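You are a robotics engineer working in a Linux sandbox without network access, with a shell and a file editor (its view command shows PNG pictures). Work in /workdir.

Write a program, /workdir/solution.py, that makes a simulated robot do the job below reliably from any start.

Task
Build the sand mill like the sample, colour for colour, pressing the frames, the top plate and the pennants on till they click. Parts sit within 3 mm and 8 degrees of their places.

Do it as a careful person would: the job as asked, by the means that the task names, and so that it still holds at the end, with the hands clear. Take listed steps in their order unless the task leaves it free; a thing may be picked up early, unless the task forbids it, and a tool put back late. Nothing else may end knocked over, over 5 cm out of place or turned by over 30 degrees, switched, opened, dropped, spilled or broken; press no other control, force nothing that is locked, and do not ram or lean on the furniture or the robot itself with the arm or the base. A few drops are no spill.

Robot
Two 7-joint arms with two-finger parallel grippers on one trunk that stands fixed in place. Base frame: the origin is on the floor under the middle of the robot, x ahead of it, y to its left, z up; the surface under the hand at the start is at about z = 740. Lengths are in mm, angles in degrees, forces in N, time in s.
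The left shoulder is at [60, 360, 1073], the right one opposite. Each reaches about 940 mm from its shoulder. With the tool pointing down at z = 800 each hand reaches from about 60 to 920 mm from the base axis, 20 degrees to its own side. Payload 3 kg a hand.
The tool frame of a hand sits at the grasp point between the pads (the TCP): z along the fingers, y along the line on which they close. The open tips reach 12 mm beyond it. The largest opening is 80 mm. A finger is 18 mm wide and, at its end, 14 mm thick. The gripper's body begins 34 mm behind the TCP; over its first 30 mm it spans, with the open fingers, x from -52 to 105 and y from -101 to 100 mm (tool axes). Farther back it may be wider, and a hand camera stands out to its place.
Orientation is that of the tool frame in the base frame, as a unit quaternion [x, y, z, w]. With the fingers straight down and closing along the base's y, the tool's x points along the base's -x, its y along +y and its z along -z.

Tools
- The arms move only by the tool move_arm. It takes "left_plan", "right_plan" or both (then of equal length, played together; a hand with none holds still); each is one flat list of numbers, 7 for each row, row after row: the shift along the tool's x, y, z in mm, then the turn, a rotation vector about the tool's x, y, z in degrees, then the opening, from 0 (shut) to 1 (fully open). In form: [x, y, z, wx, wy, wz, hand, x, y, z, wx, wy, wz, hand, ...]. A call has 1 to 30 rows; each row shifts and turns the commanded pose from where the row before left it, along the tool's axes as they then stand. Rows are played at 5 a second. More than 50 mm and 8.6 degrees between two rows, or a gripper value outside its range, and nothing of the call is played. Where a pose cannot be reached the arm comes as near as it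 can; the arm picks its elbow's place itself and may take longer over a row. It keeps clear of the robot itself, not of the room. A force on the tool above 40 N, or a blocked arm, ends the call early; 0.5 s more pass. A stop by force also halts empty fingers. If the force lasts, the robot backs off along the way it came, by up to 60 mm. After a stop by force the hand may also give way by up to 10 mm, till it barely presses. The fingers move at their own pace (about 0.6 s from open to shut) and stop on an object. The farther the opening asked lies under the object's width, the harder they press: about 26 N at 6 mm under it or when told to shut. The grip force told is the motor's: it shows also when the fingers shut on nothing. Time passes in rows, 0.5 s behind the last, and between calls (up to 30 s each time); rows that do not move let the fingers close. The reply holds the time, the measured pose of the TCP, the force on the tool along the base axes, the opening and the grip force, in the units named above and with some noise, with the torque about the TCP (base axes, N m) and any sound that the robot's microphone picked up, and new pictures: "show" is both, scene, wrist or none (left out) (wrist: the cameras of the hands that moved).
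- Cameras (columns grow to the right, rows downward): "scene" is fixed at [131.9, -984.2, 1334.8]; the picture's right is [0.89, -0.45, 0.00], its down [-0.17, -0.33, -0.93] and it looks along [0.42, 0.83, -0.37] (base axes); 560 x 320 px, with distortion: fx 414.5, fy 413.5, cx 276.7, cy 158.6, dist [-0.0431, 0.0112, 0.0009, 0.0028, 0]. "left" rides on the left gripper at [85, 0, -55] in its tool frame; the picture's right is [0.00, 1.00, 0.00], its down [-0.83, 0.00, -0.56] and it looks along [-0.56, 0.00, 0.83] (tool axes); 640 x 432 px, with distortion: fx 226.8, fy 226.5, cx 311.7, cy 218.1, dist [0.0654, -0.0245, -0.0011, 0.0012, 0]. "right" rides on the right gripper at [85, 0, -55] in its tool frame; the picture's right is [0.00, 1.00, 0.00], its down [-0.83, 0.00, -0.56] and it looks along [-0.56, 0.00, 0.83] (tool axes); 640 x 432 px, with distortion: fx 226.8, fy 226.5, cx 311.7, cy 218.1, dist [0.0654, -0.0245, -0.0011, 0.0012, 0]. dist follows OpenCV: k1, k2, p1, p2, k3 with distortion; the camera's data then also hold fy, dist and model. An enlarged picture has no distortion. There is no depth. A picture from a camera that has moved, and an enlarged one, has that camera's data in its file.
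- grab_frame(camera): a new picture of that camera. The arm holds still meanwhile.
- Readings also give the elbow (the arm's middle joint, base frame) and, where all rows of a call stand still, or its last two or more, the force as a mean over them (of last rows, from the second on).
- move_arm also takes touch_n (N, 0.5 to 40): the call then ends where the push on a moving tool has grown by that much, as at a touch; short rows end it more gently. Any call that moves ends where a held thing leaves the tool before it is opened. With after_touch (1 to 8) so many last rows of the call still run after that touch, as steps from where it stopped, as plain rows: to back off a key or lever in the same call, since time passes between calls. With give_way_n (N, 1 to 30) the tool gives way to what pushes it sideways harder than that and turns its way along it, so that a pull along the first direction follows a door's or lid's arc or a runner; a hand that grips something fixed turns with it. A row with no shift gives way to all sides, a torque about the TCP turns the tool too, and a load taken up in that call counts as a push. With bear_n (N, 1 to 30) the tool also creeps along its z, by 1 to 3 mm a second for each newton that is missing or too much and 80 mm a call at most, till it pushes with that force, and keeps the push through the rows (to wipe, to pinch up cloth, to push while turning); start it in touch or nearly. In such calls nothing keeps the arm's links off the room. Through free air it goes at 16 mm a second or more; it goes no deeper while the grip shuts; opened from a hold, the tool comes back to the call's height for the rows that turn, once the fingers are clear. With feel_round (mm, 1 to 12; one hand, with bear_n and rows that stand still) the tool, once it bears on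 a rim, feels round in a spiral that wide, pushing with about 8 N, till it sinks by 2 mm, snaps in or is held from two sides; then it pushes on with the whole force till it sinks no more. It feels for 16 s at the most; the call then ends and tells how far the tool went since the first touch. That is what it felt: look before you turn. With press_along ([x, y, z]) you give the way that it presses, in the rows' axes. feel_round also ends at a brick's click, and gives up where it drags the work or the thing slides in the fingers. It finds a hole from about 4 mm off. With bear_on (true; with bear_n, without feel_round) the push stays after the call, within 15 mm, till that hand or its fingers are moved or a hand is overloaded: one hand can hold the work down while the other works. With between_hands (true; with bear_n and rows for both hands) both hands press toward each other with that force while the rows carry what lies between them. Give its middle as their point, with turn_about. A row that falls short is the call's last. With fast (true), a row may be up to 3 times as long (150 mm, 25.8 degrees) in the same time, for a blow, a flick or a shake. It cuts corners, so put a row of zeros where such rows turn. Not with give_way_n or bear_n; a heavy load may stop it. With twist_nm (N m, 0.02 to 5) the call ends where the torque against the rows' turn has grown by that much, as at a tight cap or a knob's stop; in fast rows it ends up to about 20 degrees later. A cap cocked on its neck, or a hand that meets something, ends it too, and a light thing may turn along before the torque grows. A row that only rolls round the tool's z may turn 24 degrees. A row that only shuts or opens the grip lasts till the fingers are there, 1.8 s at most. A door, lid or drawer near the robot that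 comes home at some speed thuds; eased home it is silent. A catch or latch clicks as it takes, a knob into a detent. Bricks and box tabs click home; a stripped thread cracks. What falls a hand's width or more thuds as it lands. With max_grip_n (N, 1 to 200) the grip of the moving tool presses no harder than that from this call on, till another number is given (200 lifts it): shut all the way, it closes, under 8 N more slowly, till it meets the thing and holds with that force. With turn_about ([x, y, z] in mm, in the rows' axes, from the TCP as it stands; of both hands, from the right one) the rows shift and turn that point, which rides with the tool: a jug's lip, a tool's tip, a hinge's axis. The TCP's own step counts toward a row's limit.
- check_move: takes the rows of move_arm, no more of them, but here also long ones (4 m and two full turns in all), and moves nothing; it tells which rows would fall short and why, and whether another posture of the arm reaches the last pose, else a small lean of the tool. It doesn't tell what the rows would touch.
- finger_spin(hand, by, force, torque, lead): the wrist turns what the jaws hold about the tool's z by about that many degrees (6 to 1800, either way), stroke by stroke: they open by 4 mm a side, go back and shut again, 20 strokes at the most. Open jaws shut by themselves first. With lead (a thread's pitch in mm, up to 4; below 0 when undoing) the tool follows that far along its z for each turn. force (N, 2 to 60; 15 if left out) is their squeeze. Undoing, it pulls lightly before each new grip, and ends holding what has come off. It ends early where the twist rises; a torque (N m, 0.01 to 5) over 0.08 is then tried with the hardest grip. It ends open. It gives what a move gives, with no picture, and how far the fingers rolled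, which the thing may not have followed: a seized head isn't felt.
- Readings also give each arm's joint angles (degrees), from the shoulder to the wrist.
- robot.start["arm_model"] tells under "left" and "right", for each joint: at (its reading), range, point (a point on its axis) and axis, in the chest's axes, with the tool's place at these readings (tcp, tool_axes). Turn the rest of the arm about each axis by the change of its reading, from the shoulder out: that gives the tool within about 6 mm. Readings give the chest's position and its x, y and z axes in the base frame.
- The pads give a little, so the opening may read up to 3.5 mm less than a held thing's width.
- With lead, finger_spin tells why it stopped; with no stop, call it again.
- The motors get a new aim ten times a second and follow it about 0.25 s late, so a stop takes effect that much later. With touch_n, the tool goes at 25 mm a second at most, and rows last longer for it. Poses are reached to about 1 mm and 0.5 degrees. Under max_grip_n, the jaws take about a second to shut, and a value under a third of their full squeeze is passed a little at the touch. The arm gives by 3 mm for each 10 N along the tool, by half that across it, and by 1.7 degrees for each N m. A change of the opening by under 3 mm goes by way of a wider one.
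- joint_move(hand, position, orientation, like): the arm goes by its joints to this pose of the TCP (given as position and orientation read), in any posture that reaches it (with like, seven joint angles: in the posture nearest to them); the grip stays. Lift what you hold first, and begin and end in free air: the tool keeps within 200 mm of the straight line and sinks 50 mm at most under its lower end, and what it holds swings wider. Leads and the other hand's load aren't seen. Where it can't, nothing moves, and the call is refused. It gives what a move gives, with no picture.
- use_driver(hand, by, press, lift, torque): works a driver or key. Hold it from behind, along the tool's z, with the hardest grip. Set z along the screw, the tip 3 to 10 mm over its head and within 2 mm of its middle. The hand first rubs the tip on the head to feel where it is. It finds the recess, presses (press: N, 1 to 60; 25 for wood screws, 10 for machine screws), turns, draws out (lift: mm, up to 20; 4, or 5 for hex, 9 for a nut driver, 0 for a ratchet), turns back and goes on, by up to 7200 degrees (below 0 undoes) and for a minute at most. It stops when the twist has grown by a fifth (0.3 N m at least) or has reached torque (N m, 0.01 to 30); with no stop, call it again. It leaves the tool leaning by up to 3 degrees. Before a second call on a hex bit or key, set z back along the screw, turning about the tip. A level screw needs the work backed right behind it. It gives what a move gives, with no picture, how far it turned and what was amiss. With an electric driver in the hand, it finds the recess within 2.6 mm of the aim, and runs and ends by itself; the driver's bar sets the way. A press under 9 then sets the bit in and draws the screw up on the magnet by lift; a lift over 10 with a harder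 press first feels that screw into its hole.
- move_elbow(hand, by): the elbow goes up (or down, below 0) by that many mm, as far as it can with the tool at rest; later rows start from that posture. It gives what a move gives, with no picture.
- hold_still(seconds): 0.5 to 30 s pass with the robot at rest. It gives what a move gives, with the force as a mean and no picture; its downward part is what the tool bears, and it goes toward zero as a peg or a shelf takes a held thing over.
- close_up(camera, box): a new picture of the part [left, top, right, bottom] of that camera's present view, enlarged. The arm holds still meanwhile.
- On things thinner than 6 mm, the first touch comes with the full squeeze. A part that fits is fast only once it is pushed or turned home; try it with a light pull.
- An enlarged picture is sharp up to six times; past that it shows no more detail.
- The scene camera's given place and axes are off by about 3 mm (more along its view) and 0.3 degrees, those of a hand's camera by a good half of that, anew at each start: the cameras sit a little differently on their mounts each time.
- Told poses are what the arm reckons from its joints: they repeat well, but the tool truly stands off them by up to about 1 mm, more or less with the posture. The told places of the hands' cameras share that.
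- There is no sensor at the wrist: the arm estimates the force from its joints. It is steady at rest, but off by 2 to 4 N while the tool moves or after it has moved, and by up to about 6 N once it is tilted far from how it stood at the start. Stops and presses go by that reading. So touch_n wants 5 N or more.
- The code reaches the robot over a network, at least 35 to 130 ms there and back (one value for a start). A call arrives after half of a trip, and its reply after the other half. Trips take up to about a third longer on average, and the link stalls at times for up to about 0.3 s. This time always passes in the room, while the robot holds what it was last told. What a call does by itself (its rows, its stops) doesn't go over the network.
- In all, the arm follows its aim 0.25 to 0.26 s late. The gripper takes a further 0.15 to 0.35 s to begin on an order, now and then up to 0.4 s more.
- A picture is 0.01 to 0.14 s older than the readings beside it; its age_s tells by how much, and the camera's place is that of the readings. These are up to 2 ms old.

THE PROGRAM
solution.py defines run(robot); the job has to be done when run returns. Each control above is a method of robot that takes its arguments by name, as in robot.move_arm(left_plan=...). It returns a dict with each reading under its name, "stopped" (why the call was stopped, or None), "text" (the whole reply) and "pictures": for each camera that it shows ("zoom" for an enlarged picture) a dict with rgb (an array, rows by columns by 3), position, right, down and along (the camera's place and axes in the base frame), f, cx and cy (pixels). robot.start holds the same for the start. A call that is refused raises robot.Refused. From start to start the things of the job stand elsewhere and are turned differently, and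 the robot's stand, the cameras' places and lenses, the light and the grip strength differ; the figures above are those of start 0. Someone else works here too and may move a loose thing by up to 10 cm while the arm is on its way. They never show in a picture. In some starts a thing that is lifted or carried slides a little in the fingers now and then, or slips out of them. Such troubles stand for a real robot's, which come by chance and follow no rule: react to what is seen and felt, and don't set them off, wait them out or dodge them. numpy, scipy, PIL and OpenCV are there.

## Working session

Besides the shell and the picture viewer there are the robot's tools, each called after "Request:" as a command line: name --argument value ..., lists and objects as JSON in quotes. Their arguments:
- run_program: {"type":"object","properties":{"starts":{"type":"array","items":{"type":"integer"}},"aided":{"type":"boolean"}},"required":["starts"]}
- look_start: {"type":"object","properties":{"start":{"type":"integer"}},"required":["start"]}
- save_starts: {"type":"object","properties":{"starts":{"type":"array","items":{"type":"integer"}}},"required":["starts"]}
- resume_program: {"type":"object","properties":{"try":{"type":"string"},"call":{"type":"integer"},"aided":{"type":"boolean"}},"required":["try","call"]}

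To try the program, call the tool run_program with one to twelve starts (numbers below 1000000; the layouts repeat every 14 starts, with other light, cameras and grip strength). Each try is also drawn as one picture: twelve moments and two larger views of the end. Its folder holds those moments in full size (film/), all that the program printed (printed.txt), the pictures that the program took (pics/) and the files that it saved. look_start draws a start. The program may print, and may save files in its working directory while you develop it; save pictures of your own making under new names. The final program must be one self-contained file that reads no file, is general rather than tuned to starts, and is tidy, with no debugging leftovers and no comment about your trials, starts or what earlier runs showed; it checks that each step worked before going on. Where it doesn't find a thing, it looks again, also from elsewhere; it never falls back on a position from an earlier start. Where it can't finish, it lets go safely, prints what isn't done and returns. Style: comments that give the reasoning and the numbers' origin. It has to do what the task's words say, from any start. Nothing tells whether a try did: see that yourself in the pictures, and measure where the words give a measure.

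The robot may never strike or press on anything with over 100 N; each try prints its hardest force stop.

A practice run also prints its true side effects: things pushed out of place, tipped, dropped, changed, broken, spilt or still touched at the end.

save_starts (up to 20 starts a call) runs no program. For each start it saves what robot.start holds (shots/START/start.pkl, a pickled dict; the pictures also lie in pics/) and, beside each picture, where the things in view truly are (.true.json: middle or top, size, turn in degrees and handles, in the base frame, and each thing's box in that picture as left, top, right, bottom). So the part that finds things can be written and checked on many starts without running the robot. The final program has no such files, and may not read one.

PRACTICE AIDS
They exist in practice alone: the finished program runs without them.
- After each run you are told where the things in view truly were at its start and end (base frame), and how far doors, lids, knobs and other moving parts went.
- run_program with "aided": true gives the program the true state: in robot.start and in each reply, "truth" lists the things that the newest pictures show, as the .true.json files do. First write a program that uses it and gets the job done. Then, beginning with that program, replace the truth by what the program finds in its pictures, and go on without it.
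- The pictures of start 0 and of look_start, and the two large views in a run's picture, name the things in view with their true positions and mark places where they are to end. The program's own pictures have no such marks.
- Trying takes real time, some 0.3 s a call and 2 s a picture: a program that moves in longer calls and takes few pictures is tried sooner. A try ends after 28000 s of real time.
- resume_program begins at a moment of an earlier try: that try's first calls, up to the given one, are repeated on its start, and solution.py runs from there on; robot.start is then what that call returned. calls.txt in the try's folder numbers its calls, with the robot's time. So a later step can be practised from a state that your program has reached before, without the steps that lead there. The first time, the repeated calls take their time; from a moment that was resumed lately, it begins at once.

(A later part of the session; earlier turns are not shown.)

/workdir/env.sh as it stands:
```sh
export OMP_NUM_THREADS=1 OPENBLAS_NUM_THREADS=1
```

```bash
cd /workdir; cat dev/sim.py dev/tplan.py dev/hooks.py
```

```text
"""kinematic stand-in for the robot, to try the planner offline"""
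exec(open('/workdir/dev/runlib.py').read())
COM = {FRAME:(0,0,24), WHEEL:(0,0,0), PLATE:(0,0,5), PAN:(0,0,5), PAIL:(0,0,12), HOPPER:(0,0,24), SIEVE:(0,0,6), PENNANT:(1,0,17)}
def drop(kind, T, relief=None, rng=np.random.default_rng(0), n=400):
    """crude quasi-static settling on the height map"""
    P = kind.shape.points[::3] - COM[kind]; c = apply(T, COM[kind]); R = T[:3,:3]
    def h(R, c):
        Q = P @ R.T + c * (1,1,0); f = floor_z(Q)
        if relief is not None: f = np.maximum(f, relief.fill[relief.cell(Q)])
        return (f - Q[:,2]).max()
    z = h(R, c)
    for k in range(n):
        s = rng.choice([.004,.02,.06]); R2 = rotation_by(rng.normal(0, s, 3) * (1,1,.2)) @ R; c2 = c + rng.normal(0, 25*s, 3); z2 = h(R2, c2)
        if z2 + .08 * norm((c2-c)[:2]) < z: R, c, z = R2, c2, z2
    return pose(R, np.r_[c[:2], z] - R @ COM[kind])
class Sim(Builder):
    verbose = True
    def __init__(s, d):
        super().__init__(FakeRobot()); s.rows = 0; s.moves = []
        for p, T, dn in zip((s.foot, *s.parts), d['poses'], d['done']): p.pose, p.done = T, dn
        for a in s.arms:
            a.work = d['work']; a.play = functools.partial(s.play, a); a.wait = lambda t: None; s.play(a, [a.rest])
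        s.arm = s.arms[0]
    def play(s, a, poses, **o):
        T = a.aim = poses[-1]; B = a.work @ T; s.rows += len(poses) + 3
        a.reading[a.side+'_position'] = B[:3,3]; a.reading[a.side+'_orientation'] = Rotation.from_matrix(B[:3,:3]).as_quat()
        a.reading[a.side+'_finger_gap'] = max(a.opening, s.w - .5) if s.load and a is s.arm else a.opening
    def measure(s, part):
        if s.fresh: part.pose = drop(part.kind, part.pose)
        s.fresh = True
    def measure_held(s): pass
    def measure_base(s, b): pass
    def look_round(s, *a): pass
    def check(s, part): part.pose = part.place
    def search(s, part): raise Trouble('not found')
    def lower(s, kind, target): s.arm.go(target); s.arm.clicks += kind.clicks; return True
    def carry_out(s, part, m):
        s.w = m.width; s.fresh = False; s.moves.append((part, m))
        if s.verbose and (s.verbose > 1 or not m.seats or m.cost > 8): print(f'  {time.process_time():.0f}s', part, 'seat' if m.seats else 'ASIDE', m.arm.side, 'c%.1f w%.0f' % (m.cost, m.width), fmtt(m.pick), '->', fmtt(m.put))
        super().carry_out(part, m)
def layout(run):
    import re
    run = sorted(glob.glob(f'/workdir/runs/{run}'))[0]
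    n = int(re.search(r'p(\d+)\] MOVE', open(run + '/log.txt').read())[1])
    return pickle.load(open(f'{run}/v{n+1:03d}.pkl', 'rb'))
def truth_layout(s):
    import json
    T = {}
    for f in glob.glob(f'/workdir/shots/{s}/pics/*.true.json'):
        d = json.load(open(f)); d = d if isinstance(d, list) else d['things']
        for t in d: T[(t['name'], tuple(t['centre']))] = t
    S = [t for t in T.values() if t['name'] == 'sample mill'][0]
    W = shift(*S['centre'][:2], 752) @ turn(Z, S['yaw']) @ shift(-190, -78, 0); poses = [pose()]; ts = list(T.values())
    for p in mill_parts()[1:]:
        t = [t for t in ts if t['name'].startswith(p.colours[-1]) and t['name'].endswith(p.kind.name)][0]; ts.remove(t)
        c = apply(inv(W), t['centre']); R = turn(Z, t['yaw'] - S['yaw'])
        if p.kind is not WHEEL and t['tilt'] > 3:
            R = turn(X, -t['tilt'] * np.sign(c[1])) @ R if t['tilt'] < 45 else R @ turn(X, t['tilt'])
        P = shift(c) @ R @ shift(-p.kind.shape.centre); poses.append(raised(P, -gap_below(p.kind, P)))
    return dict(poses=poses, done=[True] + [False] * 13, work=W)
exec(open('/workdir/dev/sim.py').read())
for k in COM:
    t=time.time(); print(k.name, len(grasps_of(k).tools), '%.1f' % (time.time()-t), end='; ')
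print()
for run in sys.argv[1:]:
    b = Sim(layout(run)); print(run); t = time.process_time()
    for p in b.parts:
        if p.base.done: b.finish(p)
    print(' => missing', [str(p) for p in b.parts if not p.done], 'moves', len(b.moves), 'sec', b.rows // 5, 'cpu %.0f' % (time.process_time() - t))


# ---- development hooks (not part of the final program) ----
import time as _time, pickle as _pickle, traceback as _tb
np.set_printoptions(precision=1, suppress=True, linewidth=200)
_S = dict(b=None, n=0, t=0, calls=0, t0=_time.process_time(), truth={})
_log = open('log.txt', 'w')
def log(*a): _log.write(f"[{_S['t']:.0f}s c{_S['calls']} p{_S['n']}] " + ' '.join(map(str, a)) + '\n'); _log.flush()
_print = print
def print(*a): log('!!', *a)
def fmt(T): return 'None' if T is None else f'{T[:3, 3]} y{heading(T[:3, 0]):.1f} t{angle(T[:3, 2], Z):.1f}'
def fmtt(T): return f'{T[:3, 3].round()} yaw{heading(-T[:3, 0]):.0f} pitch{np.degrees(np.arcsin(-T[2, 0])):.0f} roll{np.degrees(np.arcsin(T[2, 1])):.0f}'
def _wrap(cls, name):
    def deco(f):
        old = getattr(cls, name); setattr(cls, name, lambda self, *a, **k: f(old, self, *a, **k))
    return deco
@_wrap(Arm, 'take')
def _(old, self, reply):
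    old(self, reply); _S['t'] = reply.get('time_s', _S['t']); _S['calls'] += 1
    if reply.get('heard'): log('  heard', reply['heard'])
    if reply.get('stopped') or 'out of reach' in reply['text']: log('  STOP', self.side, reply['stopped'], [v for k, v in reply.items() if 'reach' in k], fmtt(self.tool), self.read('joint angles'))
    if reply.get('truth') and reply.get('pictures'): _S['truth'] = reply['truth']
    if f'{self.side}_joint angles' in reply: _Q.append((self.side, self.work, self.tool, self.read('joint angles'), self.read('elbow')))
_Q = []
@_wrap(Arm, 'short_at')
def _(old, self, poses):
    r = old(self, poses); _S['calls'] += 1
    if r is not None: log('  short at', r, 'of', len(poses), self.side, fmtt(poses[r]), 'cost', self.posture(poses[r][None])[0], 'twist %.0f' % self.twist(poses[r]), _S.get('why'))
    return r
@_wrap(View, '__init__')
def _(old, self, picture, camera, gains=1.0, hand=()):
    old(self, picture, camera, gains, hand); _S['n'] += 1; _S['view'] = self; b = _S['b']
    _pickle.dump(dict(pic={k: picture[k] for k in ('f', 'cx', 'cy')}, camera=camera, gains=gains, hand=[T for _, T in hand], work=b.arms[0].work, truth=_S['truth'],
                      poses=[p.pose for p in (b.foot, *b.parts)], done=[p.done for p in (b.foot, *b.parts)], load=b.load and b.parts.index(b.load), held=b.held), open(f"v{_S['n']:03d}.pkl", 'wb'))
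def terr(part, T):
    if T is None or not _S['truth']: return ''
    c = apply(T, part.kind.shape.centre); W = inv(_S['b'].arms[0].work)
    e = [c - apply(W, t['centre']) for t in _S['truth'] if t['name'].startswith(part.colours[-1]) and t['name'].endswith(part.kind.name)]
    return f'err{min(e, key=norm)}' if e else ''
@_wrap(Bench, 'identify')
def _(old, self, view, parts, near, reach):
    t = _time.process_time(); r = old(self, view, parts, near, reach); log('  identify', near.round(), reach, '->', r[2], '%.2f' % r[0], fmt(r[1]), terr(r[2], r[1]), '%.1fs' % (_time.process_time() - t)); return r
@_wrap(Bench, 'centre_on')
def _(old, self, foot): old(self, foot); log('foot', fmt(foot), 'mounts', *[(a.mount - CAMERA)[:3, 3] for a in self.arms])
@_wrap(Bench, 'read_sample')
def _(old, self): old(self); log('sample', *[p.colours[0] for p in self.parts[2:8]])
@_wrap(Bench, 'measure')
def _(old, self, part):
    P = part.pose; r = old(self, part); T = part.pose
    log('  measure', part, fmt(T), '' if T is None else f'moved{(T - P)[:3, 3]} s{likeness(_S["view"], part.kind, part.colours, T, self.things(part)):.2f}', terr(part, T)); return r
@_wrap(Bench, 'measure_held')
def _(old, self):
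    P = self.held; r = old(self); part = self.load; T = alike(part.kind, self.held, P)
    log('  held d', (T - P)[:3, 3], P[:3, :3] @ turn_between(P, T), 'gap', self.arm.gap, f's{likeness(_S["view"], part.kind, part.colours, self.arm.tool @ self.held):.2f}', terr(part, self.arm.tool @ T)); return r
@_wrap(Bench, 'measure_base')
def _(old, self, base):
    P = base.pose; r = old(self, base); o = self.things(base) + ([(self.load.kind.shape, self.arm.tool @ self.held)] if self.load else [])
    log('  base', base, fmt(base.pose), 'd', (base.pose - P)[:3, 3], 's%.2f' % (support(_S['view'], base.kind.shape, base.colours, base.pose, o) or -1), terr(base, base.pose)); return r
@_wrap(Builder, 'lower')
def _(old, self, kind, target):
    c = _S['calls']; r = old(self, kind, target); log('  lower', r, 'off', (self.arm.tool - target)[:3, 3], 'F', self.arm.read('ft_force'), 'calls', _S['calls'] - c); return r
@_wrap(Builder, 'carry_out')
def _(old, self, part, move):
    log('MOVE', part, 'seat' if move.seats else 'ASIDE', move.arm.side, 'cost %.1f w%.0f' % (move.cost, move.width), fmtt(move.pick), '->', fmtt(move.put)); return old(self, part, move)
@_wrap(Builder, '__init__')
def _(old, self, robot): _S['b'] = self; old(self, robot)
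_run = run
def run(robot):
    cm = robot.check_move
    def check(**k):
        r = cm(**k); _S['why'] = r['text'][r['text'].find('('):][:110]; return r
    try: robot.check_move = check
    except Exception: pass
    try: _run(robot)
    except Exception: log('CRASH', _tb.format_exc())
    log('END cpu %.0f' % (_time.process_time() - _S['t0'])); _pickle.dump(_Q, open('joints.pkl', 'wb'))
```

```bash
cd /workdir && cat src/c_vision.py src/d_find.py
```

```text
# ----------------------------------------------------------------------------------------------
# Seeing
# ----------------------------------------------------------------------------------------------

# Hue, its spread and the least saturation of the toy's plastics.  The table's wood lies between
# orange and yellow, but is duller than both.
PLASTICS = dict(red=(1, 12, 0.45), orange=(22, 9, 0.55), yellow=(46, 11, 0.58), green=(131, 20, 0.3),
                teal=(172, 14, 0.3), blue=(218, 16, 0.3), purple=(272, 22, 0.3), pink=(336, 13, 0.3))

# How far a fit may stray from its guess: along x, y, z, then round them.
FREE = (20, 20, 20, 30, 30, 30)


def ramp(x, low, high):
    return np.clip((x - low) / (high - low), 0, 1)


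def sample(image, pixels):
    pixels = np.asarray(pixels, np.float32)
    return cv2.remap(image, pixels[..., 0], pixels[..., 1], cv2.INTER_LINEAR)


def smooth(image, sigma):
    small = cv2.resize(image, None, fx=0.25, fy=0.25, interpolation=cv2.INTER_AREA)
    return cv2.resize(cv2.GaussianBlur(small, (0, 0), sigma / 4), image.shape[1::-1])


class View:
    """A picture without distortion, with the pose of its camera."""

    def __init__(self, picture, camera, gains=1.0, hand=()):
        self.camera, self.eye = camera, camera[:3, 3]
        self.hand = list(hand)                       # (shape, pose) of the fingers in the picture
        self.focal, self.middle = picture['f'], np.array([picture['cx'], picture['cy']])
        self.rgb = cv2.GaussianBlur((picture['rgb'] * gains).astype(np.float32), (0, 0), 0.9)
        self.size = np.array(self.rgb.shape[1::-1])
        even = np.sqrt(self.rgb + 8)                 # the root evens out grain in light and shade
        self.slopes = [cv2.Sobel(even, -1, 1, 0), cv2.Sobel(even, -1, 0, 1)]
        self.grain = max(0.25, float(np.median(norm(self.slopes[0][::4, ::4]))))
        self.tints = {}

    def project(self, points):
        c = (points - self.eye) @ self.camera[:3, :3]
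        return c[..., :2] / np.maximum(c[..., 2:], 5) * self.focal + self.middle

    def ray(self, pixel):
        return unit(self.camera[:3, :3] @ np.r_[(pixel - self.middle) / self.focal, 1])

    def on_level(self, pixel, z):
        ray = self.ray(pixel)
        return self.eye + ray * (z - self.eye[2]) / min(ray[2], -0.05)

    def scale(self, point):
        """Pixels to the mm at that point."""
        return self.focal / np.maximum((point - self.eye) @ self.camera[:3, 2], 20)

    def inside(self, pixels, border=3):
        return ((pixels > border) & (pixels < self.size - 1 - border)).all(axis=-1)

    def tint(self, colours):
        """How much each pixel looks like one of the colours, from 0 to 1."""
        if colours not in self.tints:
            hue, saturation, value = cv2.split(cv2.cvtColor(self.rgb / 255, cv2.COLOR_RGB2HSV))
            maps = []
            for colour in colours:
                if colour == 'white':
                    maps.append(ramp(saturation, 0.32, 0.2) * ramp(value, 0.12, 0.2))
                elif colour == 'black':
                    maps.append(ramp(value, 0.5, 0.3))
                else:
                    middle, spread, least = PLASTICS[colour]
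                    maps.append(ramp(np.abs(wrap(hue - middle)), spread + 2, spread - 2)
                                * ramp(saturation, least - 0.06, least + 0.06))
            self.tints[colours] = np.max(maps, axis=0).astype(np.float32)
        return self.tints[colours]

    def strength(self, slope):
        """Edge strength from 0 to 1; it saturates so that faint white edges count, too."""
        slope = np.maximum(slope - self.grain, 0)
        return slope / (slope + 2 * self.grain)

    def in_sight(self, points, others):
        """Which points are in the picture and not behind the fingers or the other things."""
        seen = self.inside(self.project(points))
        rays = unit(points - self.eye)
        for shape, T in self.hand + list(others):
            offset = apply(T, shape.centre) - self.eye
            near = seen & (offset @ offset - (rays @ offset) ** 2 < shape.radius ** 2)
            if near.any():
                back = inv(T)
                seen[near] = ~hidden(apply(back, points[near]), apply(back, self.eye),
                                     shape.triangles, slack=2.0)
        return seen

    def outline(self, things):
        """Mask of the pixels that these (shape, pose) pairs cover."""
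        mask = np.zeros(self.rgb.shape[:2], np.uint8)
        for shape, T in things:
            corners = np.clip(self.project(apply(T, shape.triangles)), -5000, 5000)
            for triangle in np.round(corners * 4).astype(np.int32):
                cv2.fillConvexPoly(mask, triangle, 1, shift=2)
        return mask

    def edges(self, shape, T, others=()):
        """The shape's edge samples that can be seen, and their weights: creases are often faint."""
        index, contour = shape.edges_seen(apply(inv(T), self.eye))
        seen = self.in_sight(apply(T, shape.edge[index]), others)
        return index[seen], (shape.length[index] * np.where(contour, 1, 0.5))[seen]

    def match(self, points, tangents, colours, reach):
        """Looks up to `reach` pixels across each model edge for the picture's edge.

        Gives the direction of the search, the offset found (pixels) and the edge's strength.
        """
        pixels = self.project(points)
        along = unit(self.project(points + 0.1 * tangents) - pixels).astype(np.float32)
        across = along[:, ::-1] * np.float32([1, -1])
        steps = np.arange(-int(reach) - 1, int(reach) + 2)
        line = pixels[:, None] + steps[:, None] * across[:, None]
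        dx, dy = (sample(s, line) for s in self.slopes)
        slope, askew = (norm(dx * d[:, :1, None] + dy * d[:, 1:, None]) for d in (across, along))
        before, peak, after = slope[:, :-2], slope[:, 1:-1], slope[:, 2:]
        beside = across[:, None] * max(2.5, 1.5 * self.scale(points[0]))   # rims shine; look past them
        tint = np.max([sample(self.tint(colours), line[:, 1:-1] + k * beside) for k in (-1, 0, 1)], 0)
        strength = (self.strength(peak - askew[:, 1:-1]) * (peak >= before) * (peak > after)
                    * (0.2 + 0.8 * tint))
        best = np.arange(len(points)), np.argmax(strength * np.exp(-(steps[1:-1] / reach) ** 2), 1)
        bend = np.minimum((before - 2 * peak + after)[best], -1e-6)
        return across, steps[1:-1][best[1]] + (before - after)[best] / bend / 2, strength[best]


def fit(view, shape, colours, guess, others=(), freedom=FREE, reaches=(5, 4, 3, 2, 1.2, 0.8, 0.6)):
    """Moves the shape till its edges lie on those of the picture, looking ever less far (mm)."""
    T, strayed = guess, np.zeros(6)
    prior = np.diag(1 / np.square(np.r_[freedom[:3], np.radians(freedom[3:])]))
    for count, reach in enumerate(reaches):
        if count % 2 == 0:
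            index, weight = view.edges(shape, T, others)
        if len(index) < 5:
            break
        points, centre = apply(T, shape.edge[index]), apply(T, shape.centre)
        scale = view.scale(centre)
        reach = max(reach, 2.5 / scale)
        across, offset, strength = view.match(points, shape.tangent[index] @ T[:3, :3].T, colours,
                                              reach * scale)
        moved = view.project(points + 0.01 * np.eye(3)[:, None]) - view.project(points)
        by_shift = np.einsum('kij,ij->ik', moved, across) / 0.01 / scale
        J, offset, step = np.c_[by_shift, np.cross(points - centre, by_shift)], offset / scale, np.zeros(6)
        for _ in range(5):
            # An edge is good to about 0.15 mm over each 10 mm of its length: a weight of 4 to the mm.
            w = 4 * weight * strength / (1 + (3 * (offset - J @ step) / reach) ** 2) ** 2
            step = np.linalg.solve(J.T @ (J * w[:, None]) + prior, J.T @ (w * offset) - prior @ strayed)
        strayed += step
        T = shift(step[:3]) @ about(centre, pose(rotation_by(step[3:]))) @ T
    return T


def support(view, shape, colours, T, others=()):
    """The share of the shape's visible edges that the picture shows, or None if few are visible."""
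    index, weight = view.edges(shape, T, others)
    if weight.sum() < 25:
        return None
    slack = max(1.3, 0.5 * view.scale(apply(T, shape.centre)))
    _, offset, strength = view.match(apply(T, shape.edge[index]), shape.tangent[index] @ T[:3, :3].T,
                                     colours, 2 * slack)
    return float(np.average(ramp(strength, 0.1, 0.45) * np.exp(-(offset / slack) ** 4), weights=weight))


def direction_maps(view, colours, low, cell, cells):
    """Coarse maps of where the picture has an edge in each of eight directions, then of the colour.

    The maps begin at the pixel `low` and have `cells` cells a side, each `cell` pixels wide.
    """
    fine = min(3, int(np.ceil(cell)))
    steps = (np.arange(cells * fine) - (fine - 1) / 2) * cell / fine
    grid = low + np.stack(np.meshgrid(steps, steps), axis=-1)
    dx, dy = (sample(s, grid) for s in view.slopes)
    tint = sample(view.tint(colours), grid)
    xx, yy, xy = (dx * dx).sum(2), (dy * dy).sum(2), (dx * dy).sum(2)
    spread = np.ones((2 * fine + 1,) * 2, np.uint8)
    strength = view.strength(np.sqrt(xx + yy) - view.grain) * cv2.dilate(tint, spread)
    direction = np.arctan2(2 * xy, xx - yy) / 2
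    maps = [cv2.dilate(strength * np.cos(direction - k * np.pi / 8) ** 8, spread) for k in range(8)]
    maps = np.array([cv2.GaussianBlur(cv2.resize(m, (cells, cells), interpolation=cv2.INTER_AREA),
                                      (0, 0), 0.7) for m in maps + [tint]])
    maps[:8] -= 0.5 * maps[:8].mean(axis=0)          # clutter has edges in every direction
    return maps


def sweep(view, shape, colours, near, rotations, reach):
    """Slides the shape, in each rotation, up to `reach` mm round a point; the best poses first."""
    scale = view.scale(near)
    cell = scale * max(1.2, shape.radius / 26)
    window = 2 * int(reach * scale / cell) + 1
    cells = window + int(3.2 * shape.radius * scale / cell)
    low = view.project(near) - cell * (cells // 2)
    windows = np.lib.stride_tricks.sliding_window_view(
        direction_maps(view, colours, low, cell, cells), (window, window), axis=(1, 2))

    def corner(pixels):
        column, row = np.clip(np.round((pixels - low) / cell) - window // 2, 0, cells - window).T
        return row.astype(int), column.astype(int)

    found = []
    for rotation in rotations:
        T = pose(rotation, near - rotation @ shape.centre)
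        index, weight = shape.sketch(apply(inv(T), view.eye))
        points = apply(T, shape.edge[index])
        pixels = view.project(points)
        along = view.project(points + shape.tangent[index] @ rotation.T) - pixels
        direction = np.round(np.arctan2(along[:, 0], -along[:, 1]) * 8 / np.pi).astype(int) % 8
        weight = weight * np.minimum(1, norm(along) / scale)
        score = np.tensordot(weight, windows[(direction, *corner(pixels))], 1) / weight.sum() ** 0.75
        body = view.project(apply(T, shape.points[::len(shape.points) // 30]))
        score *= windows[(8, *corner(body))].mean(axis=0)
        best = np.unravel_index(score.argmax(), score.shape)
        found.append((score[best], T, (np.array(best[::-1]) - window // 2) * cell))
    found.sort(key=lambda entry: -entry[0])
    ray, pixel = unit(near - view.eye), view.project(near)
    return [about(view.eye, swing(ray, view.ray(pixel + moved))) @ T
            for score, T, moved in found[:20] if score > max(0.4, 0.7 * found[0][0])]


# ----------------------------------------------------------------------------------------------
# Finding the parts
# ----------------------------------------------------------------------------------------------

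RESTING = (20, 20, 0.7, 15, 15, 30)                  # freedoms of a thing that lies on the floor,
STANDING = (20, 20, 0.3, 0.05, 0.05, 30)             # that stands flat on it
ROLLING = (20, 20, 0.3, 0.5, 0.5, 30)                # and of a wheel with its axle level
UPRIGHT = [(0,), (15, 30)]                           # tilts to look for, in groups
TOPPLED = [(45, 60, 75, 90, 105), (120, 135, 150, 165, 180)]
SURE, LIKELY = 0.6, 0.4      # likeness: a part in its true pose gets 0.6 to 0.9, another part under 0.3


def first(pair):
    return pair[0]


def attitudes(kind, tilts):
    """Rotations, some 15 degrees apart, of a part whose z axis is tilted by these angles."""
    if kind is WHEEL:                                # it rolls, so there the axle's slope counts
        return [(turn(Z, yaw) @ turn(Y, tilt) @ turn(X, roll))[:3, :3] for tilt in tilts if tilt <= 90
                for yaw in range(0, 360 if tilt else 180, 12) for roll in (0, 20, 40)]
    spins = [0] if kind.axis is not None else range(0, 360 // len(kind.likes),
                                                     24 if kind is PENNANT else 10)
    rotations = []
    for tilt in tilts:
        for way in np.linspace(0, 360, max(1, round(30 * np.sin(np.radians(tilt)))), endpoint=False):
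            lean = turn(turn(Z, way)[:3, 0], tilt)
            rotations += [(lean @ turn(Z, spin))[:3, :3] for spin in spins]
    return rotations


def alike(kind, T, reference):
    """Of the poses in which the part looks the same as in T, the one nearest to the reference."""
    options = [T @ L for L in kind.likes]
    if kind.axis is not None:
        axis = reference[:3, :3] @ kind.axis
        options = [pose((swing(axis, P[:3, :3] @ kind.axis) @ reference)[:3, :3], T[:3, 3])
                   for P in options]
    return min(options, key=lambda P: norm(turn_between(reference, P)))


def close_to(kind, A, B, distance, degrees):
    apart = norm(apply(A, kind.shape.centre) - apply(B, kind.shape.centre))
    return apart < distance and norm(turn_between(alike(kind, A, B), B)) < degrees


def gap_below(kind, T):
    """How far the part is above the board or the table (below zero: sunk into them)."""
    points = apply(T, kind.shape.points)
    return float((points[:, 2] - floor_z(points, -2)).min())


def lean_of(kind, T):
    return abs(90 - angle(T[:3, 0], Z)) if kind is WHEEL else angle(T[:3, 2], Z)


def levelled(kind, T):
    """The part turned upright about its middle; a wheel, till its axle is level."""
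    axis, level = (T[:3, 0], unit(T[:3, 0] * (1, 1, 0))) if kind is WHEEL else (T[:3, 2], Z)
    return about(apply(T, kind.shape.centre), swing(axis, level)) @ T


def landed(kind, T, eye):
    """The part slid along the line of sight till it rests on the floor."""
    ray = unit(apply(T, kind.shape.centre) - eye)
    low, high = -90, 90
    for _ in range(10):
        middle = (low + high) / 2
        low, high = (middle, high) if gap_below(kind, shift(middle * ray) @ T) > 0 else (low, middle)
    return shift(low * ray) @ T


def likeness(view, kind, colours, T, others=()):
    """How well a part in this pose explains the picture, from 0 to 1.

    Its edges and its colours must be there, and there should be no other strong edges within its
    outline, nor more of its colour right outside.
    """
    shape = kind.shape
    score = support(view, shape, colours, T, others)
    if not score:
        return 0.0
    points = apply(T, shape.points)
    seen = view.in_sight(points, others)
    for k, colour in enumerate(colours):
        pixels = view.project(points[seen & (kind.paint == k)])
        if len(pixels):
            tint = cv2.dilate(view.tint((colour,)), np.ones((3, 3), np.uint8))
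            score *= ramp(sample(tint, pixels[None]).mean(), 0.1, 0.75)

    centre = apply(T, shape.centre)
    rim = np.ones((2 * int(max(2, view.scale(centre))) + 1,) * 2, np.uint8)
    offsets = [(thing, apply(thing[1], thing[0].centre) - view.eye) for thing in list(others)]
    nearby = [(thing, offset) for thing, offset in offsets
              if norm(np.cross(unit(centre - view.eye), offset)) < thing[0].radius + shape.radius]
    in_front = [thing for thing, offset in nearby if norm(offset) < norm(centre - view.eye)]
    mask = view.outline([(shape, T)])
    within = mask > cv2.dilate(view.outline(view.hand + in_front), rim)
    known = mask | view.outline(view.hand + [thing for thing, _ in nearby])
    around = cv2.dilate(mask, rim, iterations=3) > cv2.dilate(known, rim)
    if 'white' not in colours and around.any():
        score *= 1 - min(1, 2 * view.tint(colours)[around].mean())
    drawn = np.zeros_like(mask)
    index = shape.edges_seen(apply(inv(T), view.eye))[0]
    half = shape.tangent[index] * shape.length[index, None] / 2
    lines = view.project(apply(T, np.stack([shape.edge[index] - half, shape.edge[index] + half], 1)))
    cv2.polylines(drawn, np.round(lines).astype(np.int32), False, 1, len(rim) + 1)
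    strong = view.strength(np.hypot(*(norm(s[within]) for s in view.slopes))) ** 4
    stray = strong[drawn[within] == 0].sum() / (strong.sum() + 0.03 * within.sum() + 1)
    return float(score * (1 - 0.7 * stray))


def settle(view, kind, colours, T, others):
    """Refines a loose part's pose.  One picture tells little of distance and tilt, so poses in
    which it rests on the floor, or even stands flat, are tried as well and are favoured."""
    shape, fine = kind.shape, (2, 1.2, 0.8, 0.6, 0.6)
    resting = fit(view, shape, colours, landed(kind, T, view.eye), others, RESTING, fine)
    options = [(-0.06, fit(view, shape, colours, T, others, FREE, fine)), (0, resting)]
    if lean_of(kind, resting) < 15:
        flat = landed(kind, levelled(kind, resting), view.eye)
        options.append((0.04, fit(view, shape, colours, flat, others,
                                  ROLLING if kind is WHEEL else STANDING, (3, *fine))))
    return max(((likeness(view, kind, colours, P, others) + favour
                 + 0.03 * min(0, gap_below(kind, P) + 4), P) for favour, P in options), key=first)


def best_fits(view, shape, colours, guesses, others, freedom=FREE):
    fits = [fit(view, shape, colours, T, others, freedom) for T in guesses]
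    return sorted(fits, key=lambda T: -(support(view, shape, colours, T, others) or 0))


def recognise(view, kind, colours, near, others, tilts, reach):
    """The likeness and the best pose of such a part near this point."""
    best = (0.0, None)
    for group in tilts:
        guesses = sweep(view, kind.shape, colours, near, attitudes(kind, group), reach)
        tried = []
        for T in best_fits(view, kind.shape, colours, guesses[:3 + 2 * len(group)], ()):
            if len(tried) < 2 and not any(close_to(kind, T, U, 4, 10) for U in tried):
                tried.append(T)
                best = max(best, settle(view, kind, colours, T, others), key=first)
    return best


def spots(view, colour, others):
    """Points where the picture shows a colour that no known thing accounts for; the plainest first."""
    scale = view.scale(view.on_level(view.size / 2, 0))
    cue = view.tint((colour,)).copy()
    if colour == 'white':                            # white plastic is only a little brighter than the board
        grey = view.rgb.min(axis=2)
        board = view.outline([(BOARDS, pose())]) > 0
        plain = np.float32(board & (cue > 0.5))
        for _ in range(3):
            usual = smooth(grey * plain, 30 * scale) / (smooth(plain, 30 * scale) + 1e-6)
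            plain *= np.abs(grey - usual) < 0.12 * usual
        cue[board] *= ramp(grey / (usual + 1), 1.08, 1.2)[board]
        cue *= view.outline([(TABLE_TOP, pose())])
    rim = np.ones((2 * int(2.5 * scale) + 1,) * 2, np.uint8)
    cue[cv2.dilate(view.outline(view.hand + list(others)), rim) > 0] = 0
    cue = smooth(cue, 13 * scale)[::4, ::4]
    rows, columns = np.nonzero((cue == cv2.dilate(cue, np.ones((7, 7)))) & (cue > 0.01))
    order = np.argsort(-cue[rows, columns])
    return [view.on_level(4.0 * np.array([columns[k], rows[k]]), 15) for k in order]


def on_table(point):
    return (point[:2] > TABLE[0] - 20).all() and point[1] < TABLE[1, 1] + 50
```

```bash
cd /workdir && cat dev/runlib.py dev/ed.py dev/show.py dev/lg.sh dev/layouts.py; ls shots; ls runs/012_start2 | grep -v '^v' ; ls runs/012_start2/film
```

```text
exec(open('/workdir/dev/lib.py').read())
def load(run, n):
    run = run if os.path.isdir(run) else sorted(glob.glob(f'/workdir/runs/{run}*'))[0]
    d = pickle.load(open(f'{run}/v{n:03d}.pkl', 'rb'))
    f = sorted(glob.glob(f'{run}/pics/*_zoom.png'), key=lambda s: int(os.path.basename(s).split('_')[0]))[n - 1]
    pic = dict(d['pic'], rgb=cv2.imread(f)[..., ::-1])
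    v = View(pic, d['camera'], d['gains'], list(zip([FINGER, FINGER, PALM], d['hand'])))
    parts = mill_parts()
    for p, T, dn in zip(parts, d['poses'], d['done']): p.pose, p.done = T, dn
    d['parts'] = parts; d['tool'] = d['hand'][2] if d['hand'] else None
    d['loadpart'] = None if d['load'] is None else parts[1 + d['load']]
    smp = [(p.kind.shape, shift(SAMPLE_AT) @ p.design) for p in parts]
    d['things'] = lambda *but: FIXTURES + smp + [p.thing for p in parts if p.pose is not None and p not in but]
    return v, d
def overlay(run, n, nxt=True, plain=False):
    v, d = load(run, n)
    e = d
    if nxt:
        try: e = load(run, n + 1)[1]
        except Exception: pass
    th = [(p.kind.shape, p.colours, p.pose, e['things'](p)) for p in e['parts'] if p.pose is not None and (d['load'] is None or p is not e['parts'][1 + d['load']])]
    if d['load'] is not None:
        th.append((d['loadpart'].kind.shape, d['loadpart'].colours, d['tool'] @ e['held']))
    im = draw(v, [] if plain else th)
    cv2.putText(im, f'{n}', (5, 20), 0, .7, (0, 255, 255), 2)
    return im
def tile(ims, path, cols=3, w=620):
    h = max(int(i.shape[0] * w / i.shape[1]) for i in ims); h = min(h, w)
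    out = np.zeros((h * ((len(ims) + cols - 1) // cols), w * min(cols, len(ims)), 3), np.uint8)
    for k, i in enumerate(ims):
        s = min(w / i.shape[1], h / i.shape[0]); i = cv2.resize(i, None, fx=s, fy=s, interpolation=cv2.INTER_AREA)
        out[k // cols * h:k // cols * h + i.shape[0], k % cols * w:k % cols * w + i.shape[1]] = i
    cv2.imwrite(path, out)
class FakeRobot:
    Refused = Exception
    def __init__(self): self.start = pickle.load(open(sorted(glob.glob('/workdir/shots/*/start.pkl'))[0], 'rb'))
    def check_move(self, **k): return dict(text='')
def builder(d):
    b = Builder(FakeRobot())
    for p, T, dn in zip((b.foot, *b.parts), d['poses'], d['done']): p.pose, p.done = T, dn
    for a in b.arms: a.work = d['work']
    b.load = None if d['load'] is None else b.parts[d['load']]; b.held = d['held']
    return b
def fmtt(T): return f'{T[:3, 3].round()} yaw{heading(-T[:3, 0]):.0f} pitch{np.degrees(np.arcsin(-T[2, 0])):.0f} roll{np.degrees(np.arcsin(T[2, 1])):.0f}'
def fmt(T): return 'None' if T is None else f'{T[:3, 3]} y{heading(T[:3, 0]):.1f} t{angle(T[:3, 2], Z):.1f}'
import glob
def rep(old, new, n=1):
    hits = [(f, open(f).read()) for f in sorted(glob.glob('/workdir/src/*.py')) + ['/workdir/dev/hooks.py']]
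    hits = [(f, s) for f, s in hits if old in s]
    assert sum(s.count(old) for f, s in hits) == n, (old, [(f, s.count(old)) for f, s in hits])
    for f, s in hits: open(f, 'w').write(s.replace(old, new))
def span(start, end, new):
    hits = [(f, open(f).read()) for f in sorted(glob.glob('/workdir/src/*.py'))]
    hits = [(f, s) for f, s in hits if start in s]
    assert len(hits) == 1 and hits[0][1].count(start) == 1, start
    f, s = hits[0]; i = s.index(start); j = len(s) if end is None else s.index(end, i + 1)
    open(f, 'w').write(s[:i] + new + s[j:])
exec(open('/workdir/dev/runlib.py').read())
a = sys.argv[1:]; plain = '-p' in a; a = [x for x in a if x != '-p']
ims = []; run = None
for x in a:
    if '_' in x or 'start' in x: run = x
    else: ims.append(overlay(run, int(x), plain=plain))
tile(ims, '/tmp/show.png', cols=2 if len(ims) in (2, 4) else 3, w=760 if len(ims) in (1, 2, 4) else 560)
#!/bin/bash
# lg.sh RUN [pattern to drop]
grep -v -E "${2:-identify}" /workdir/runs/$1/log.txt | grep -v -E '^\s+[~^]+$|in <lambda>|old = getattr|, in _$' | sed -E 's/ +/ /g; s/\[ /[/g; s/ \]/]/g' | cut -c1-${W:-170}
import json,glob,numpy as np
short={'white catch pan':'pan','purple pail':'pail','yellow mill wheel':'wY','pink mill wheel':'wP','orange mill wheel':'wO','yellow hopper':'hop','green sieve':'sv','blue frame':'fB','red frame':'fR','green frame':'fG','white top plate':'pl','red pennant':'pen'}
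for s in range(14):
    T={}
    for f in glob.glob(f'shots/{s}/pics/*.true.json'):
        d=json.load(open(f)); d=d if isinstance(d,list) else d['things']
        for t in d: T[(t['name'],tuple(t['centre']))]=t
    S=[t for t in T.values() if t['name']=='sample mill'][0]; a=np.radians(S['yaw']); R=np.array([[np.cos(a),-np.sin(a)],[np.sin(a),np.cos(a)]])
    F=np.array(S['centre'][:2])-R@[190,78]
    out=[]
    for t in T.values():
        if t['name'] in short:
            c=R.T@(np.array(t['centre'][:2])-F); out.append(f"{short[t['name']]}({c[0]:.0f},{c[1]:.0f},{(t['yaw']-S['yaw']+180)%360-180:.0f}"+(f",t{t['tilt']}" if t['tilt']>3 and 'wheel' not in t['name'] else '')+')')
    print(s,F.round(),S['yaw'],' '.join(sorted(out)))
0
1
10
11
12
13
2
3
4
5
6
7
8
9
calls.txt
film
film.png
joints.pkl
log.txt
pics
printed.txt
solution.py
00_0s.png
01_24s.png
02_55s.png
03_80s.png
04_102s.png
05_130s.png
06_177s.png
07_226s.png
08_286s.png
09_359s.png
10_446s.png
11_536s.png
```

View /workdir/runs/012_start1/film.png

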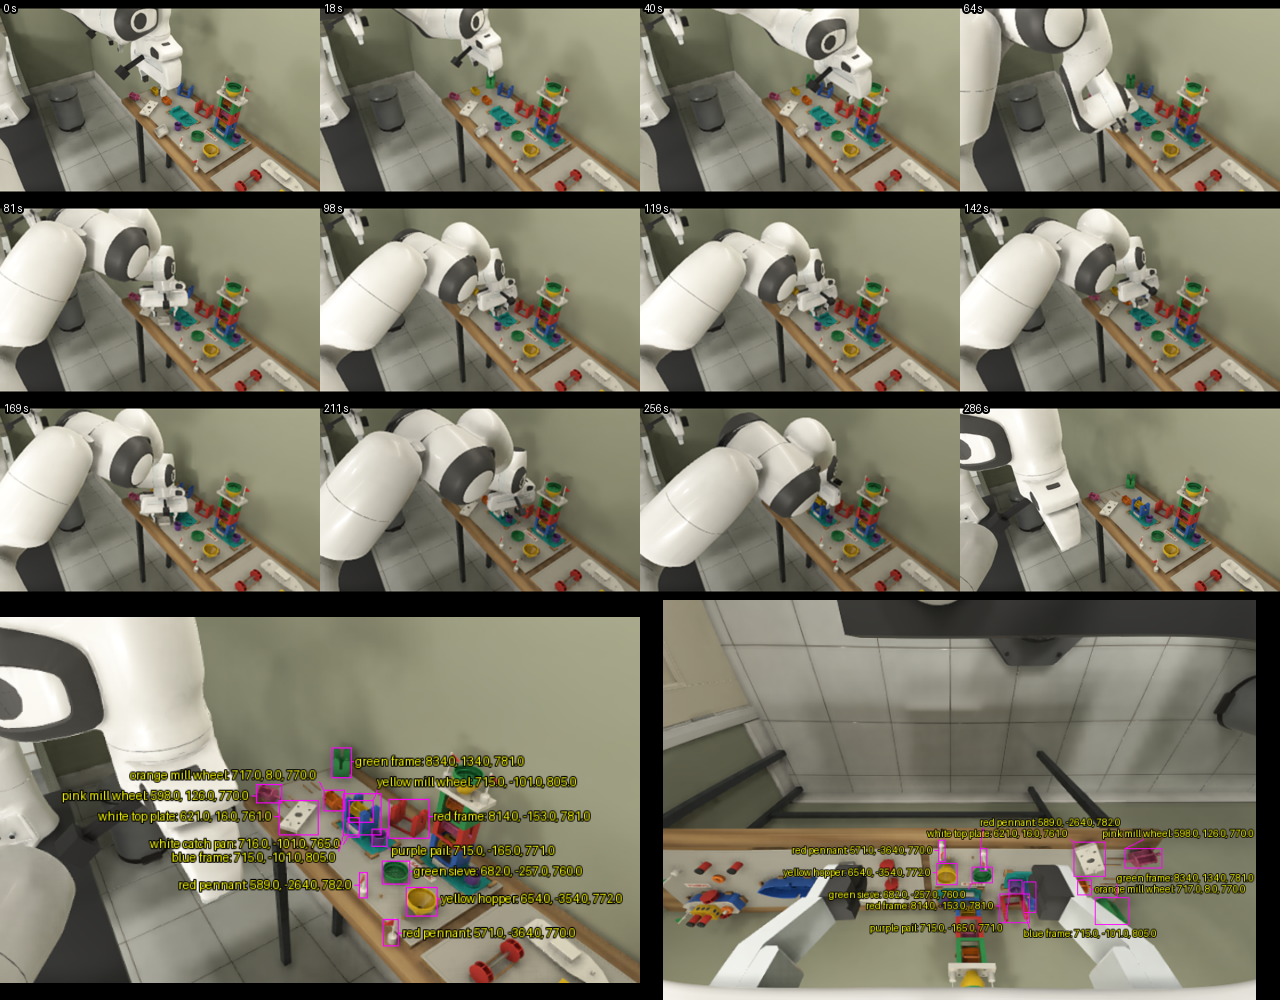

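```bash
cd /workdir && . ./env.sh && python3 dev/layouts.py; cat dev/lib.py | head -60; cat dev/base.py | head -70
```

```text
0 [765.  29.] -90.0 fB(-119,100,-170) fG(-223,146,-177,t22) fR(2,120,122) hop(231,-25,0) pail(111,-142,-51,t29) pan(22,-133,-116,t19) pen(164,-147,177) pen(256,-115,40) pl(-86,-85,0) sv(153,-54,-69) wO(-129,2,0) wP(-240,-87,-127) wY(-229,2,0)
1 [ 715. -121.] -90.0 fB(-138,128,26) fG(-255,119,-39) fR(32,99,-167) hop(233,-61,2) pail(50,-67,179) pan(26,-135,-9,t20) pen(143,-126,-61) pen(243,-144,-113) pl(-137,-94,121) sv(136,-33,0) wO(-129,2,0) wP(-248,-114,-157) wY(-229,2,0)
2 [715. -21.] -90.0 fB(-129,129,-60) fG(-242,75,60) fR(-21,97,0) hop(231,-25,0) pail(121,-149,111) pan(22,-117,128) pen(234,-95,0) pen(62,119,74) pl(-86,-85,0) sv(136,-33,0) wO(-129,2,0) wP(-206,-81,0) wY(-229,2,0)
3 [715. -21.] -90.0 fB(-136,119,-55) fG(-247,122,15) fR(-11,146,172,t20) hop(231,-25,0) pail(-87,-144,71) pan(112,-130,-32,t20) pen(228,-108,99) pen(85,81,152) pl(-86,-85,0) sv(105,-14,90) wO(-129,2,0) wP(-264,-98,45) wY(-229,2,0)
4 [662. -76.] -45.0 fB(-131,95,176,t90) fG(-253,91,-27) fR(32,126,-172) hop(230,-25,0) pail(-84,-143,-9) pan(20,-108,0) pen(114,-90,6) pen(239,-116,-180) pl(-87,-85,0) sv(139,-22,-175) wO(-130,2,0) wP(-251,-157,-11) wY(-229,2,0)
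5 [715. -71.] -90.0 fB(-143,139,-102,t18) fG(-223,74,-178) fR(28,79,-3) hop(231,-25,0) pail(67,159,44) pan(24,-85,88) pen(21,-140,29) pen(260,-110,-129) pl(-86,-85,0) sv(136,-33,0) wO(-129,2,0) wP(-262,-76,-2) wY(-229,2,0)
6 [715.  29.] -90.0 fB(-129,124,-10) fG(-250,144,-90,t17) fR(-15,143,24,t17) hop(231,-25,0) pail(137,-121,36) pan(24,-85,88) pen(-92,-136,-162) pen(67,68,-144) pl(-86,-85,0) sv(143,-26,-80) wO(-131,42,150) wP(-232,-93,95) wY(-229,2,0)
7 [662. -76.] -45.0 fB(-113,63,-72) fG(-252,117,-131) fR(13,97,-81) hop(230,-25,0) pail(-84,161,88) pan(240,-136,101,t20) pen(54,-136,-176) pen(76,97,-47) pl(-125,-66,-92) sv(135,-32,0) wO(-203,4,-93) wP(-207,-80,0) wY(-266,-5,78)
8 [715.  79.] -90.0 fB(72,114,85) fG(-239,102,-179) fR(-136,79,161) hop(257,-5,8) pail(68,-156,-10,t86) pan(29,-129,91,t32) pen(-67,-149,62) pen(222,-128,54) pl(-86,-85,0) sv(-24,90,92) wO(-118,-23,10) wP(-239,-73,52) wY(-229,2,0)
9 [ 715. -121.] -90.0 fB(-124,128,-163) fG(-229,90,3) fR(22,150,2,t22) hop(173,-73,95) pail(101,-120,137) pan(24,-85,88) pen(256,-120,-118) pen(77,67,73) pl(-86,-85,0) sv(146,-11,126) wO(-129,2,0) wP(-269,-90,101) wY(-229,2,0)
10 [715.  29.] -90.0 fB(-93,102,31) fG(-270,139,105,t13) fR(25,108,88) hop(231,-25,0) pail(115,-143,112) pan(24,-85,88) pen(59,-153,14) pen(82,68,-127) pl(-86,-85,0) sv(142,-26,-60) wO(-129,2,0) wP(-206,-81,0) wY(-265,-25,172)
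11 [715. -21.] -90.0 fB(-126,90,-3) fG(-216,153,-170,t5) fR(-34,139,-112,t16) hop(231,-25,0) pail(171,-140,77) pan(67,-110,65) pen(171,-95,0) pen(241,-114,147) pl(-104,-114,-32) sv(136,-33,0) wO(-129,2,0) wP(-230,-106,-50) wY(-229,58,16)
12 [715.  79.] -90.0 fB(-77,87,162) fG(-254,94,169) fR(21,146,-163,t17) hop(231,-25,0) pail(148,-114,87) pan(17,-116,103) pen(307,-98,-130,t71) pen(95,-17,-103) pl(-122,-86,84) sv(158,-45,87) wO(-129,2,0) wP(-240,-104,-24) wY(-229,2,0)
13 [765. -21.] -90.0 fB(-115,129,29) fG(-202,142,93,t18) fR(50,111,-26) hop(231,-25,0) pail(117,-111,126) pan(14,-92,34) pen(209,-151,-132) pen(277,-111,-82) pl(-86,-85,0) sv(118,-4,-3) wO(-136,22,-164) wP(-206,-81,0) wY(-229,2,0)
import sys, glob, pickle, time, os
sys.path.insert(0, '/workdir/dev'); from mont import mont
for _f in sorted(glob.glob('/workdir/src/*.py')):
    exec(compile(open(_f).read(), _f, 'exec'))
np.set_printoptions(precision=2, suppress=True, linewidth=170)
def told(p): return pose(Rotation.from_matrix(np.c_[p['right'], p['down'], p['along']]).as_matrix(), p['position'])
def draw(view, things, im=None, flip=True):
    im = np.clip(view.rgb[..., ::-1], 0, 255).astype(np.uint8).copy() if im is None else im
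    for sh, cols, T, *o in things:
        i, w = view.edges(sh, T, o[0] if o else ())
        if len(i) == 0: continue
        P = apply(T, sh.edge[i]); sl = max(1.3, .5 * view.scale(apply(T, sh.centre)))
        n, d, s = view.match(P, sh.tangent[i] @ T[:3, :3].T, cols, 2 * sl)
        for q, e in zip(view.project(P), (np.abs(d) < sl) & (s > .2)):
            cv2.circle(im, tuple(int(v * 16) for v in q), 14, (255, 0, 0) if e else (255, 0, 255), -1, cv2.LINE_AA, 4)
    return im[::-1, ::-1].copy() if flip else im
import numpy as np, pickle, cv2
from scipy.spatial.transform import Rotation as Rot

CAM_P = np.array([85., 0, -55])
CAM_R = np.array([[0, 1, 0], [-0.8275, 0, -0.5615], [-0.5615, 0, 0.8275]]).T  # columns: right, down, along

class Bot:
    def __init__(s, robot):
        s.r = robot; s.last = robot.start; s.n = 0
        s.cmd = {h: s.pose(h) for h in ('left', 'right')}
        s.grip = {h: min(1, s.last[h + '_finger_gap'] / 80) for h in ('left', 'right')}
    def pose(s, h):
        return np.array(s.last[h + '_position'], float), Rot.from_quat(s.last[h + '_orientation']).as_matrix()
    def take(s, rep):
        d = dict(s.last); d.update(rep); s.last = d
        return rep
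    def rows(s, h, p, R, g, step=45, turn=8):
        p0, R0 = s.cmd[h]
        rv = Rot.from_matrix(R0.T @ R).as_rotvec()
        n = max(1, int(np.ceil(max(np.linalg.norm(p - p0) / step, np.degrees(np.linalg.norm(rv)) / turn))))
        out = []; Rc = R0
        for i in range(n):
            out.append(list(Rc.T @ (p - p0) / n) + list(np.degrees(rv) / n) + [g])
            Rc = Rc @ Rot.from_rotvec(rv / n).as_matrix()
        return out
    def go(s, h, p, R=None, g=None, step=45, turn=8, **kw):
        p = np.array(p, float)
        if R is None: R = s.cmd[h][1]
        if g is None: g = s.grip[h]
        s.grip[h] = g
        rows = s.rows(h, p, R, g, step, turn)
        for i in range(0, len(rows), 30):
            rep = s.take(s.r.move_arm(**{h + '_plan': [float(x) for r in rows[i:i + 30] for x in r]}, **kw))
            if rep['stopped']: break
        s.cmd[h] = (p, R)
        e = np.linalg.norm(s.pose(h)[0] - p)
        if rep['stopped'] or e > 3:
            print('go', h, p, 'stopped', rep['stopped'], 'err', round(e, 1))
        if rep['stopped'] or 'out of reach' in rep['text']: s.cmd[h] = s.pose(h)
        return rep
    def save(s, name, pic):
        pickle.dump(pic, open(name + '.pkl', 'wb'))
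        cv2.imwrite(name + '.png', pic['rgb'][..., ::-1])
    def shot(s, cam, name):
        rep = s.take(s.r.grab_frame(camera=cam)); pic = rep['pictures'][cam]
        pic['truth'] = rep.get('truth'); s.save(name, pic); return pic
    def zoom(s, cam, box, name):
        rep = s.take(s.r.close_up(camera=cam, box=[int(b) for b in box])); pic = rep['pictures']['zoom']
        pic['truth'] = rep.get('truth'); s.save(name, pic); return pic

def cam_pose(target, dist, az, el):
    """tool pose so that the camera looks at target along azimuth az, el degrees below level"""
    a, e = np.radians(az), np.radians(el)
    along = np.array([np.cos(a) * np.cos(e), np.sin(a) * np.cos(e), -np.sin(e)])
    right = np.array([-np.sin(a), np.cos(a), 0])
    down = np.cross(along, right)
    R = np.c_[right, down, along] @ CAM_R.T
    R = Rot.from_matrix(R).as_matrix()
    return np.array(target) - dist * along - R @ CAM_P, R

def down(yaw):
    return Rot.from_euler('z', yaw, degrees=True).as_matrix() @ np.diag([-1., 1, -1])

def proj(pic, P):
    d = np.atleast_2d(P) - pic['position']
    x, y = d @ pic['right'] / (d @ pic['along']), d @ pic['down'] / (d @ pic['along'])
    if 'dist' in pic and pic['dist'] is not None:
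        k1, k2, p1, p2, k3 = pic['dist']; r2 = x * x + y * y
        k = 1 + k1 * r2 + k2 * r2 ** 2 + k3 * r2 ** 3
        x, y = x * k + 2 * p1 * x * y + p2 * (r2 + 2 * x * x), y * k + p1 * (r2 + 2 * y * y) + 2 * p2 * x * y
```

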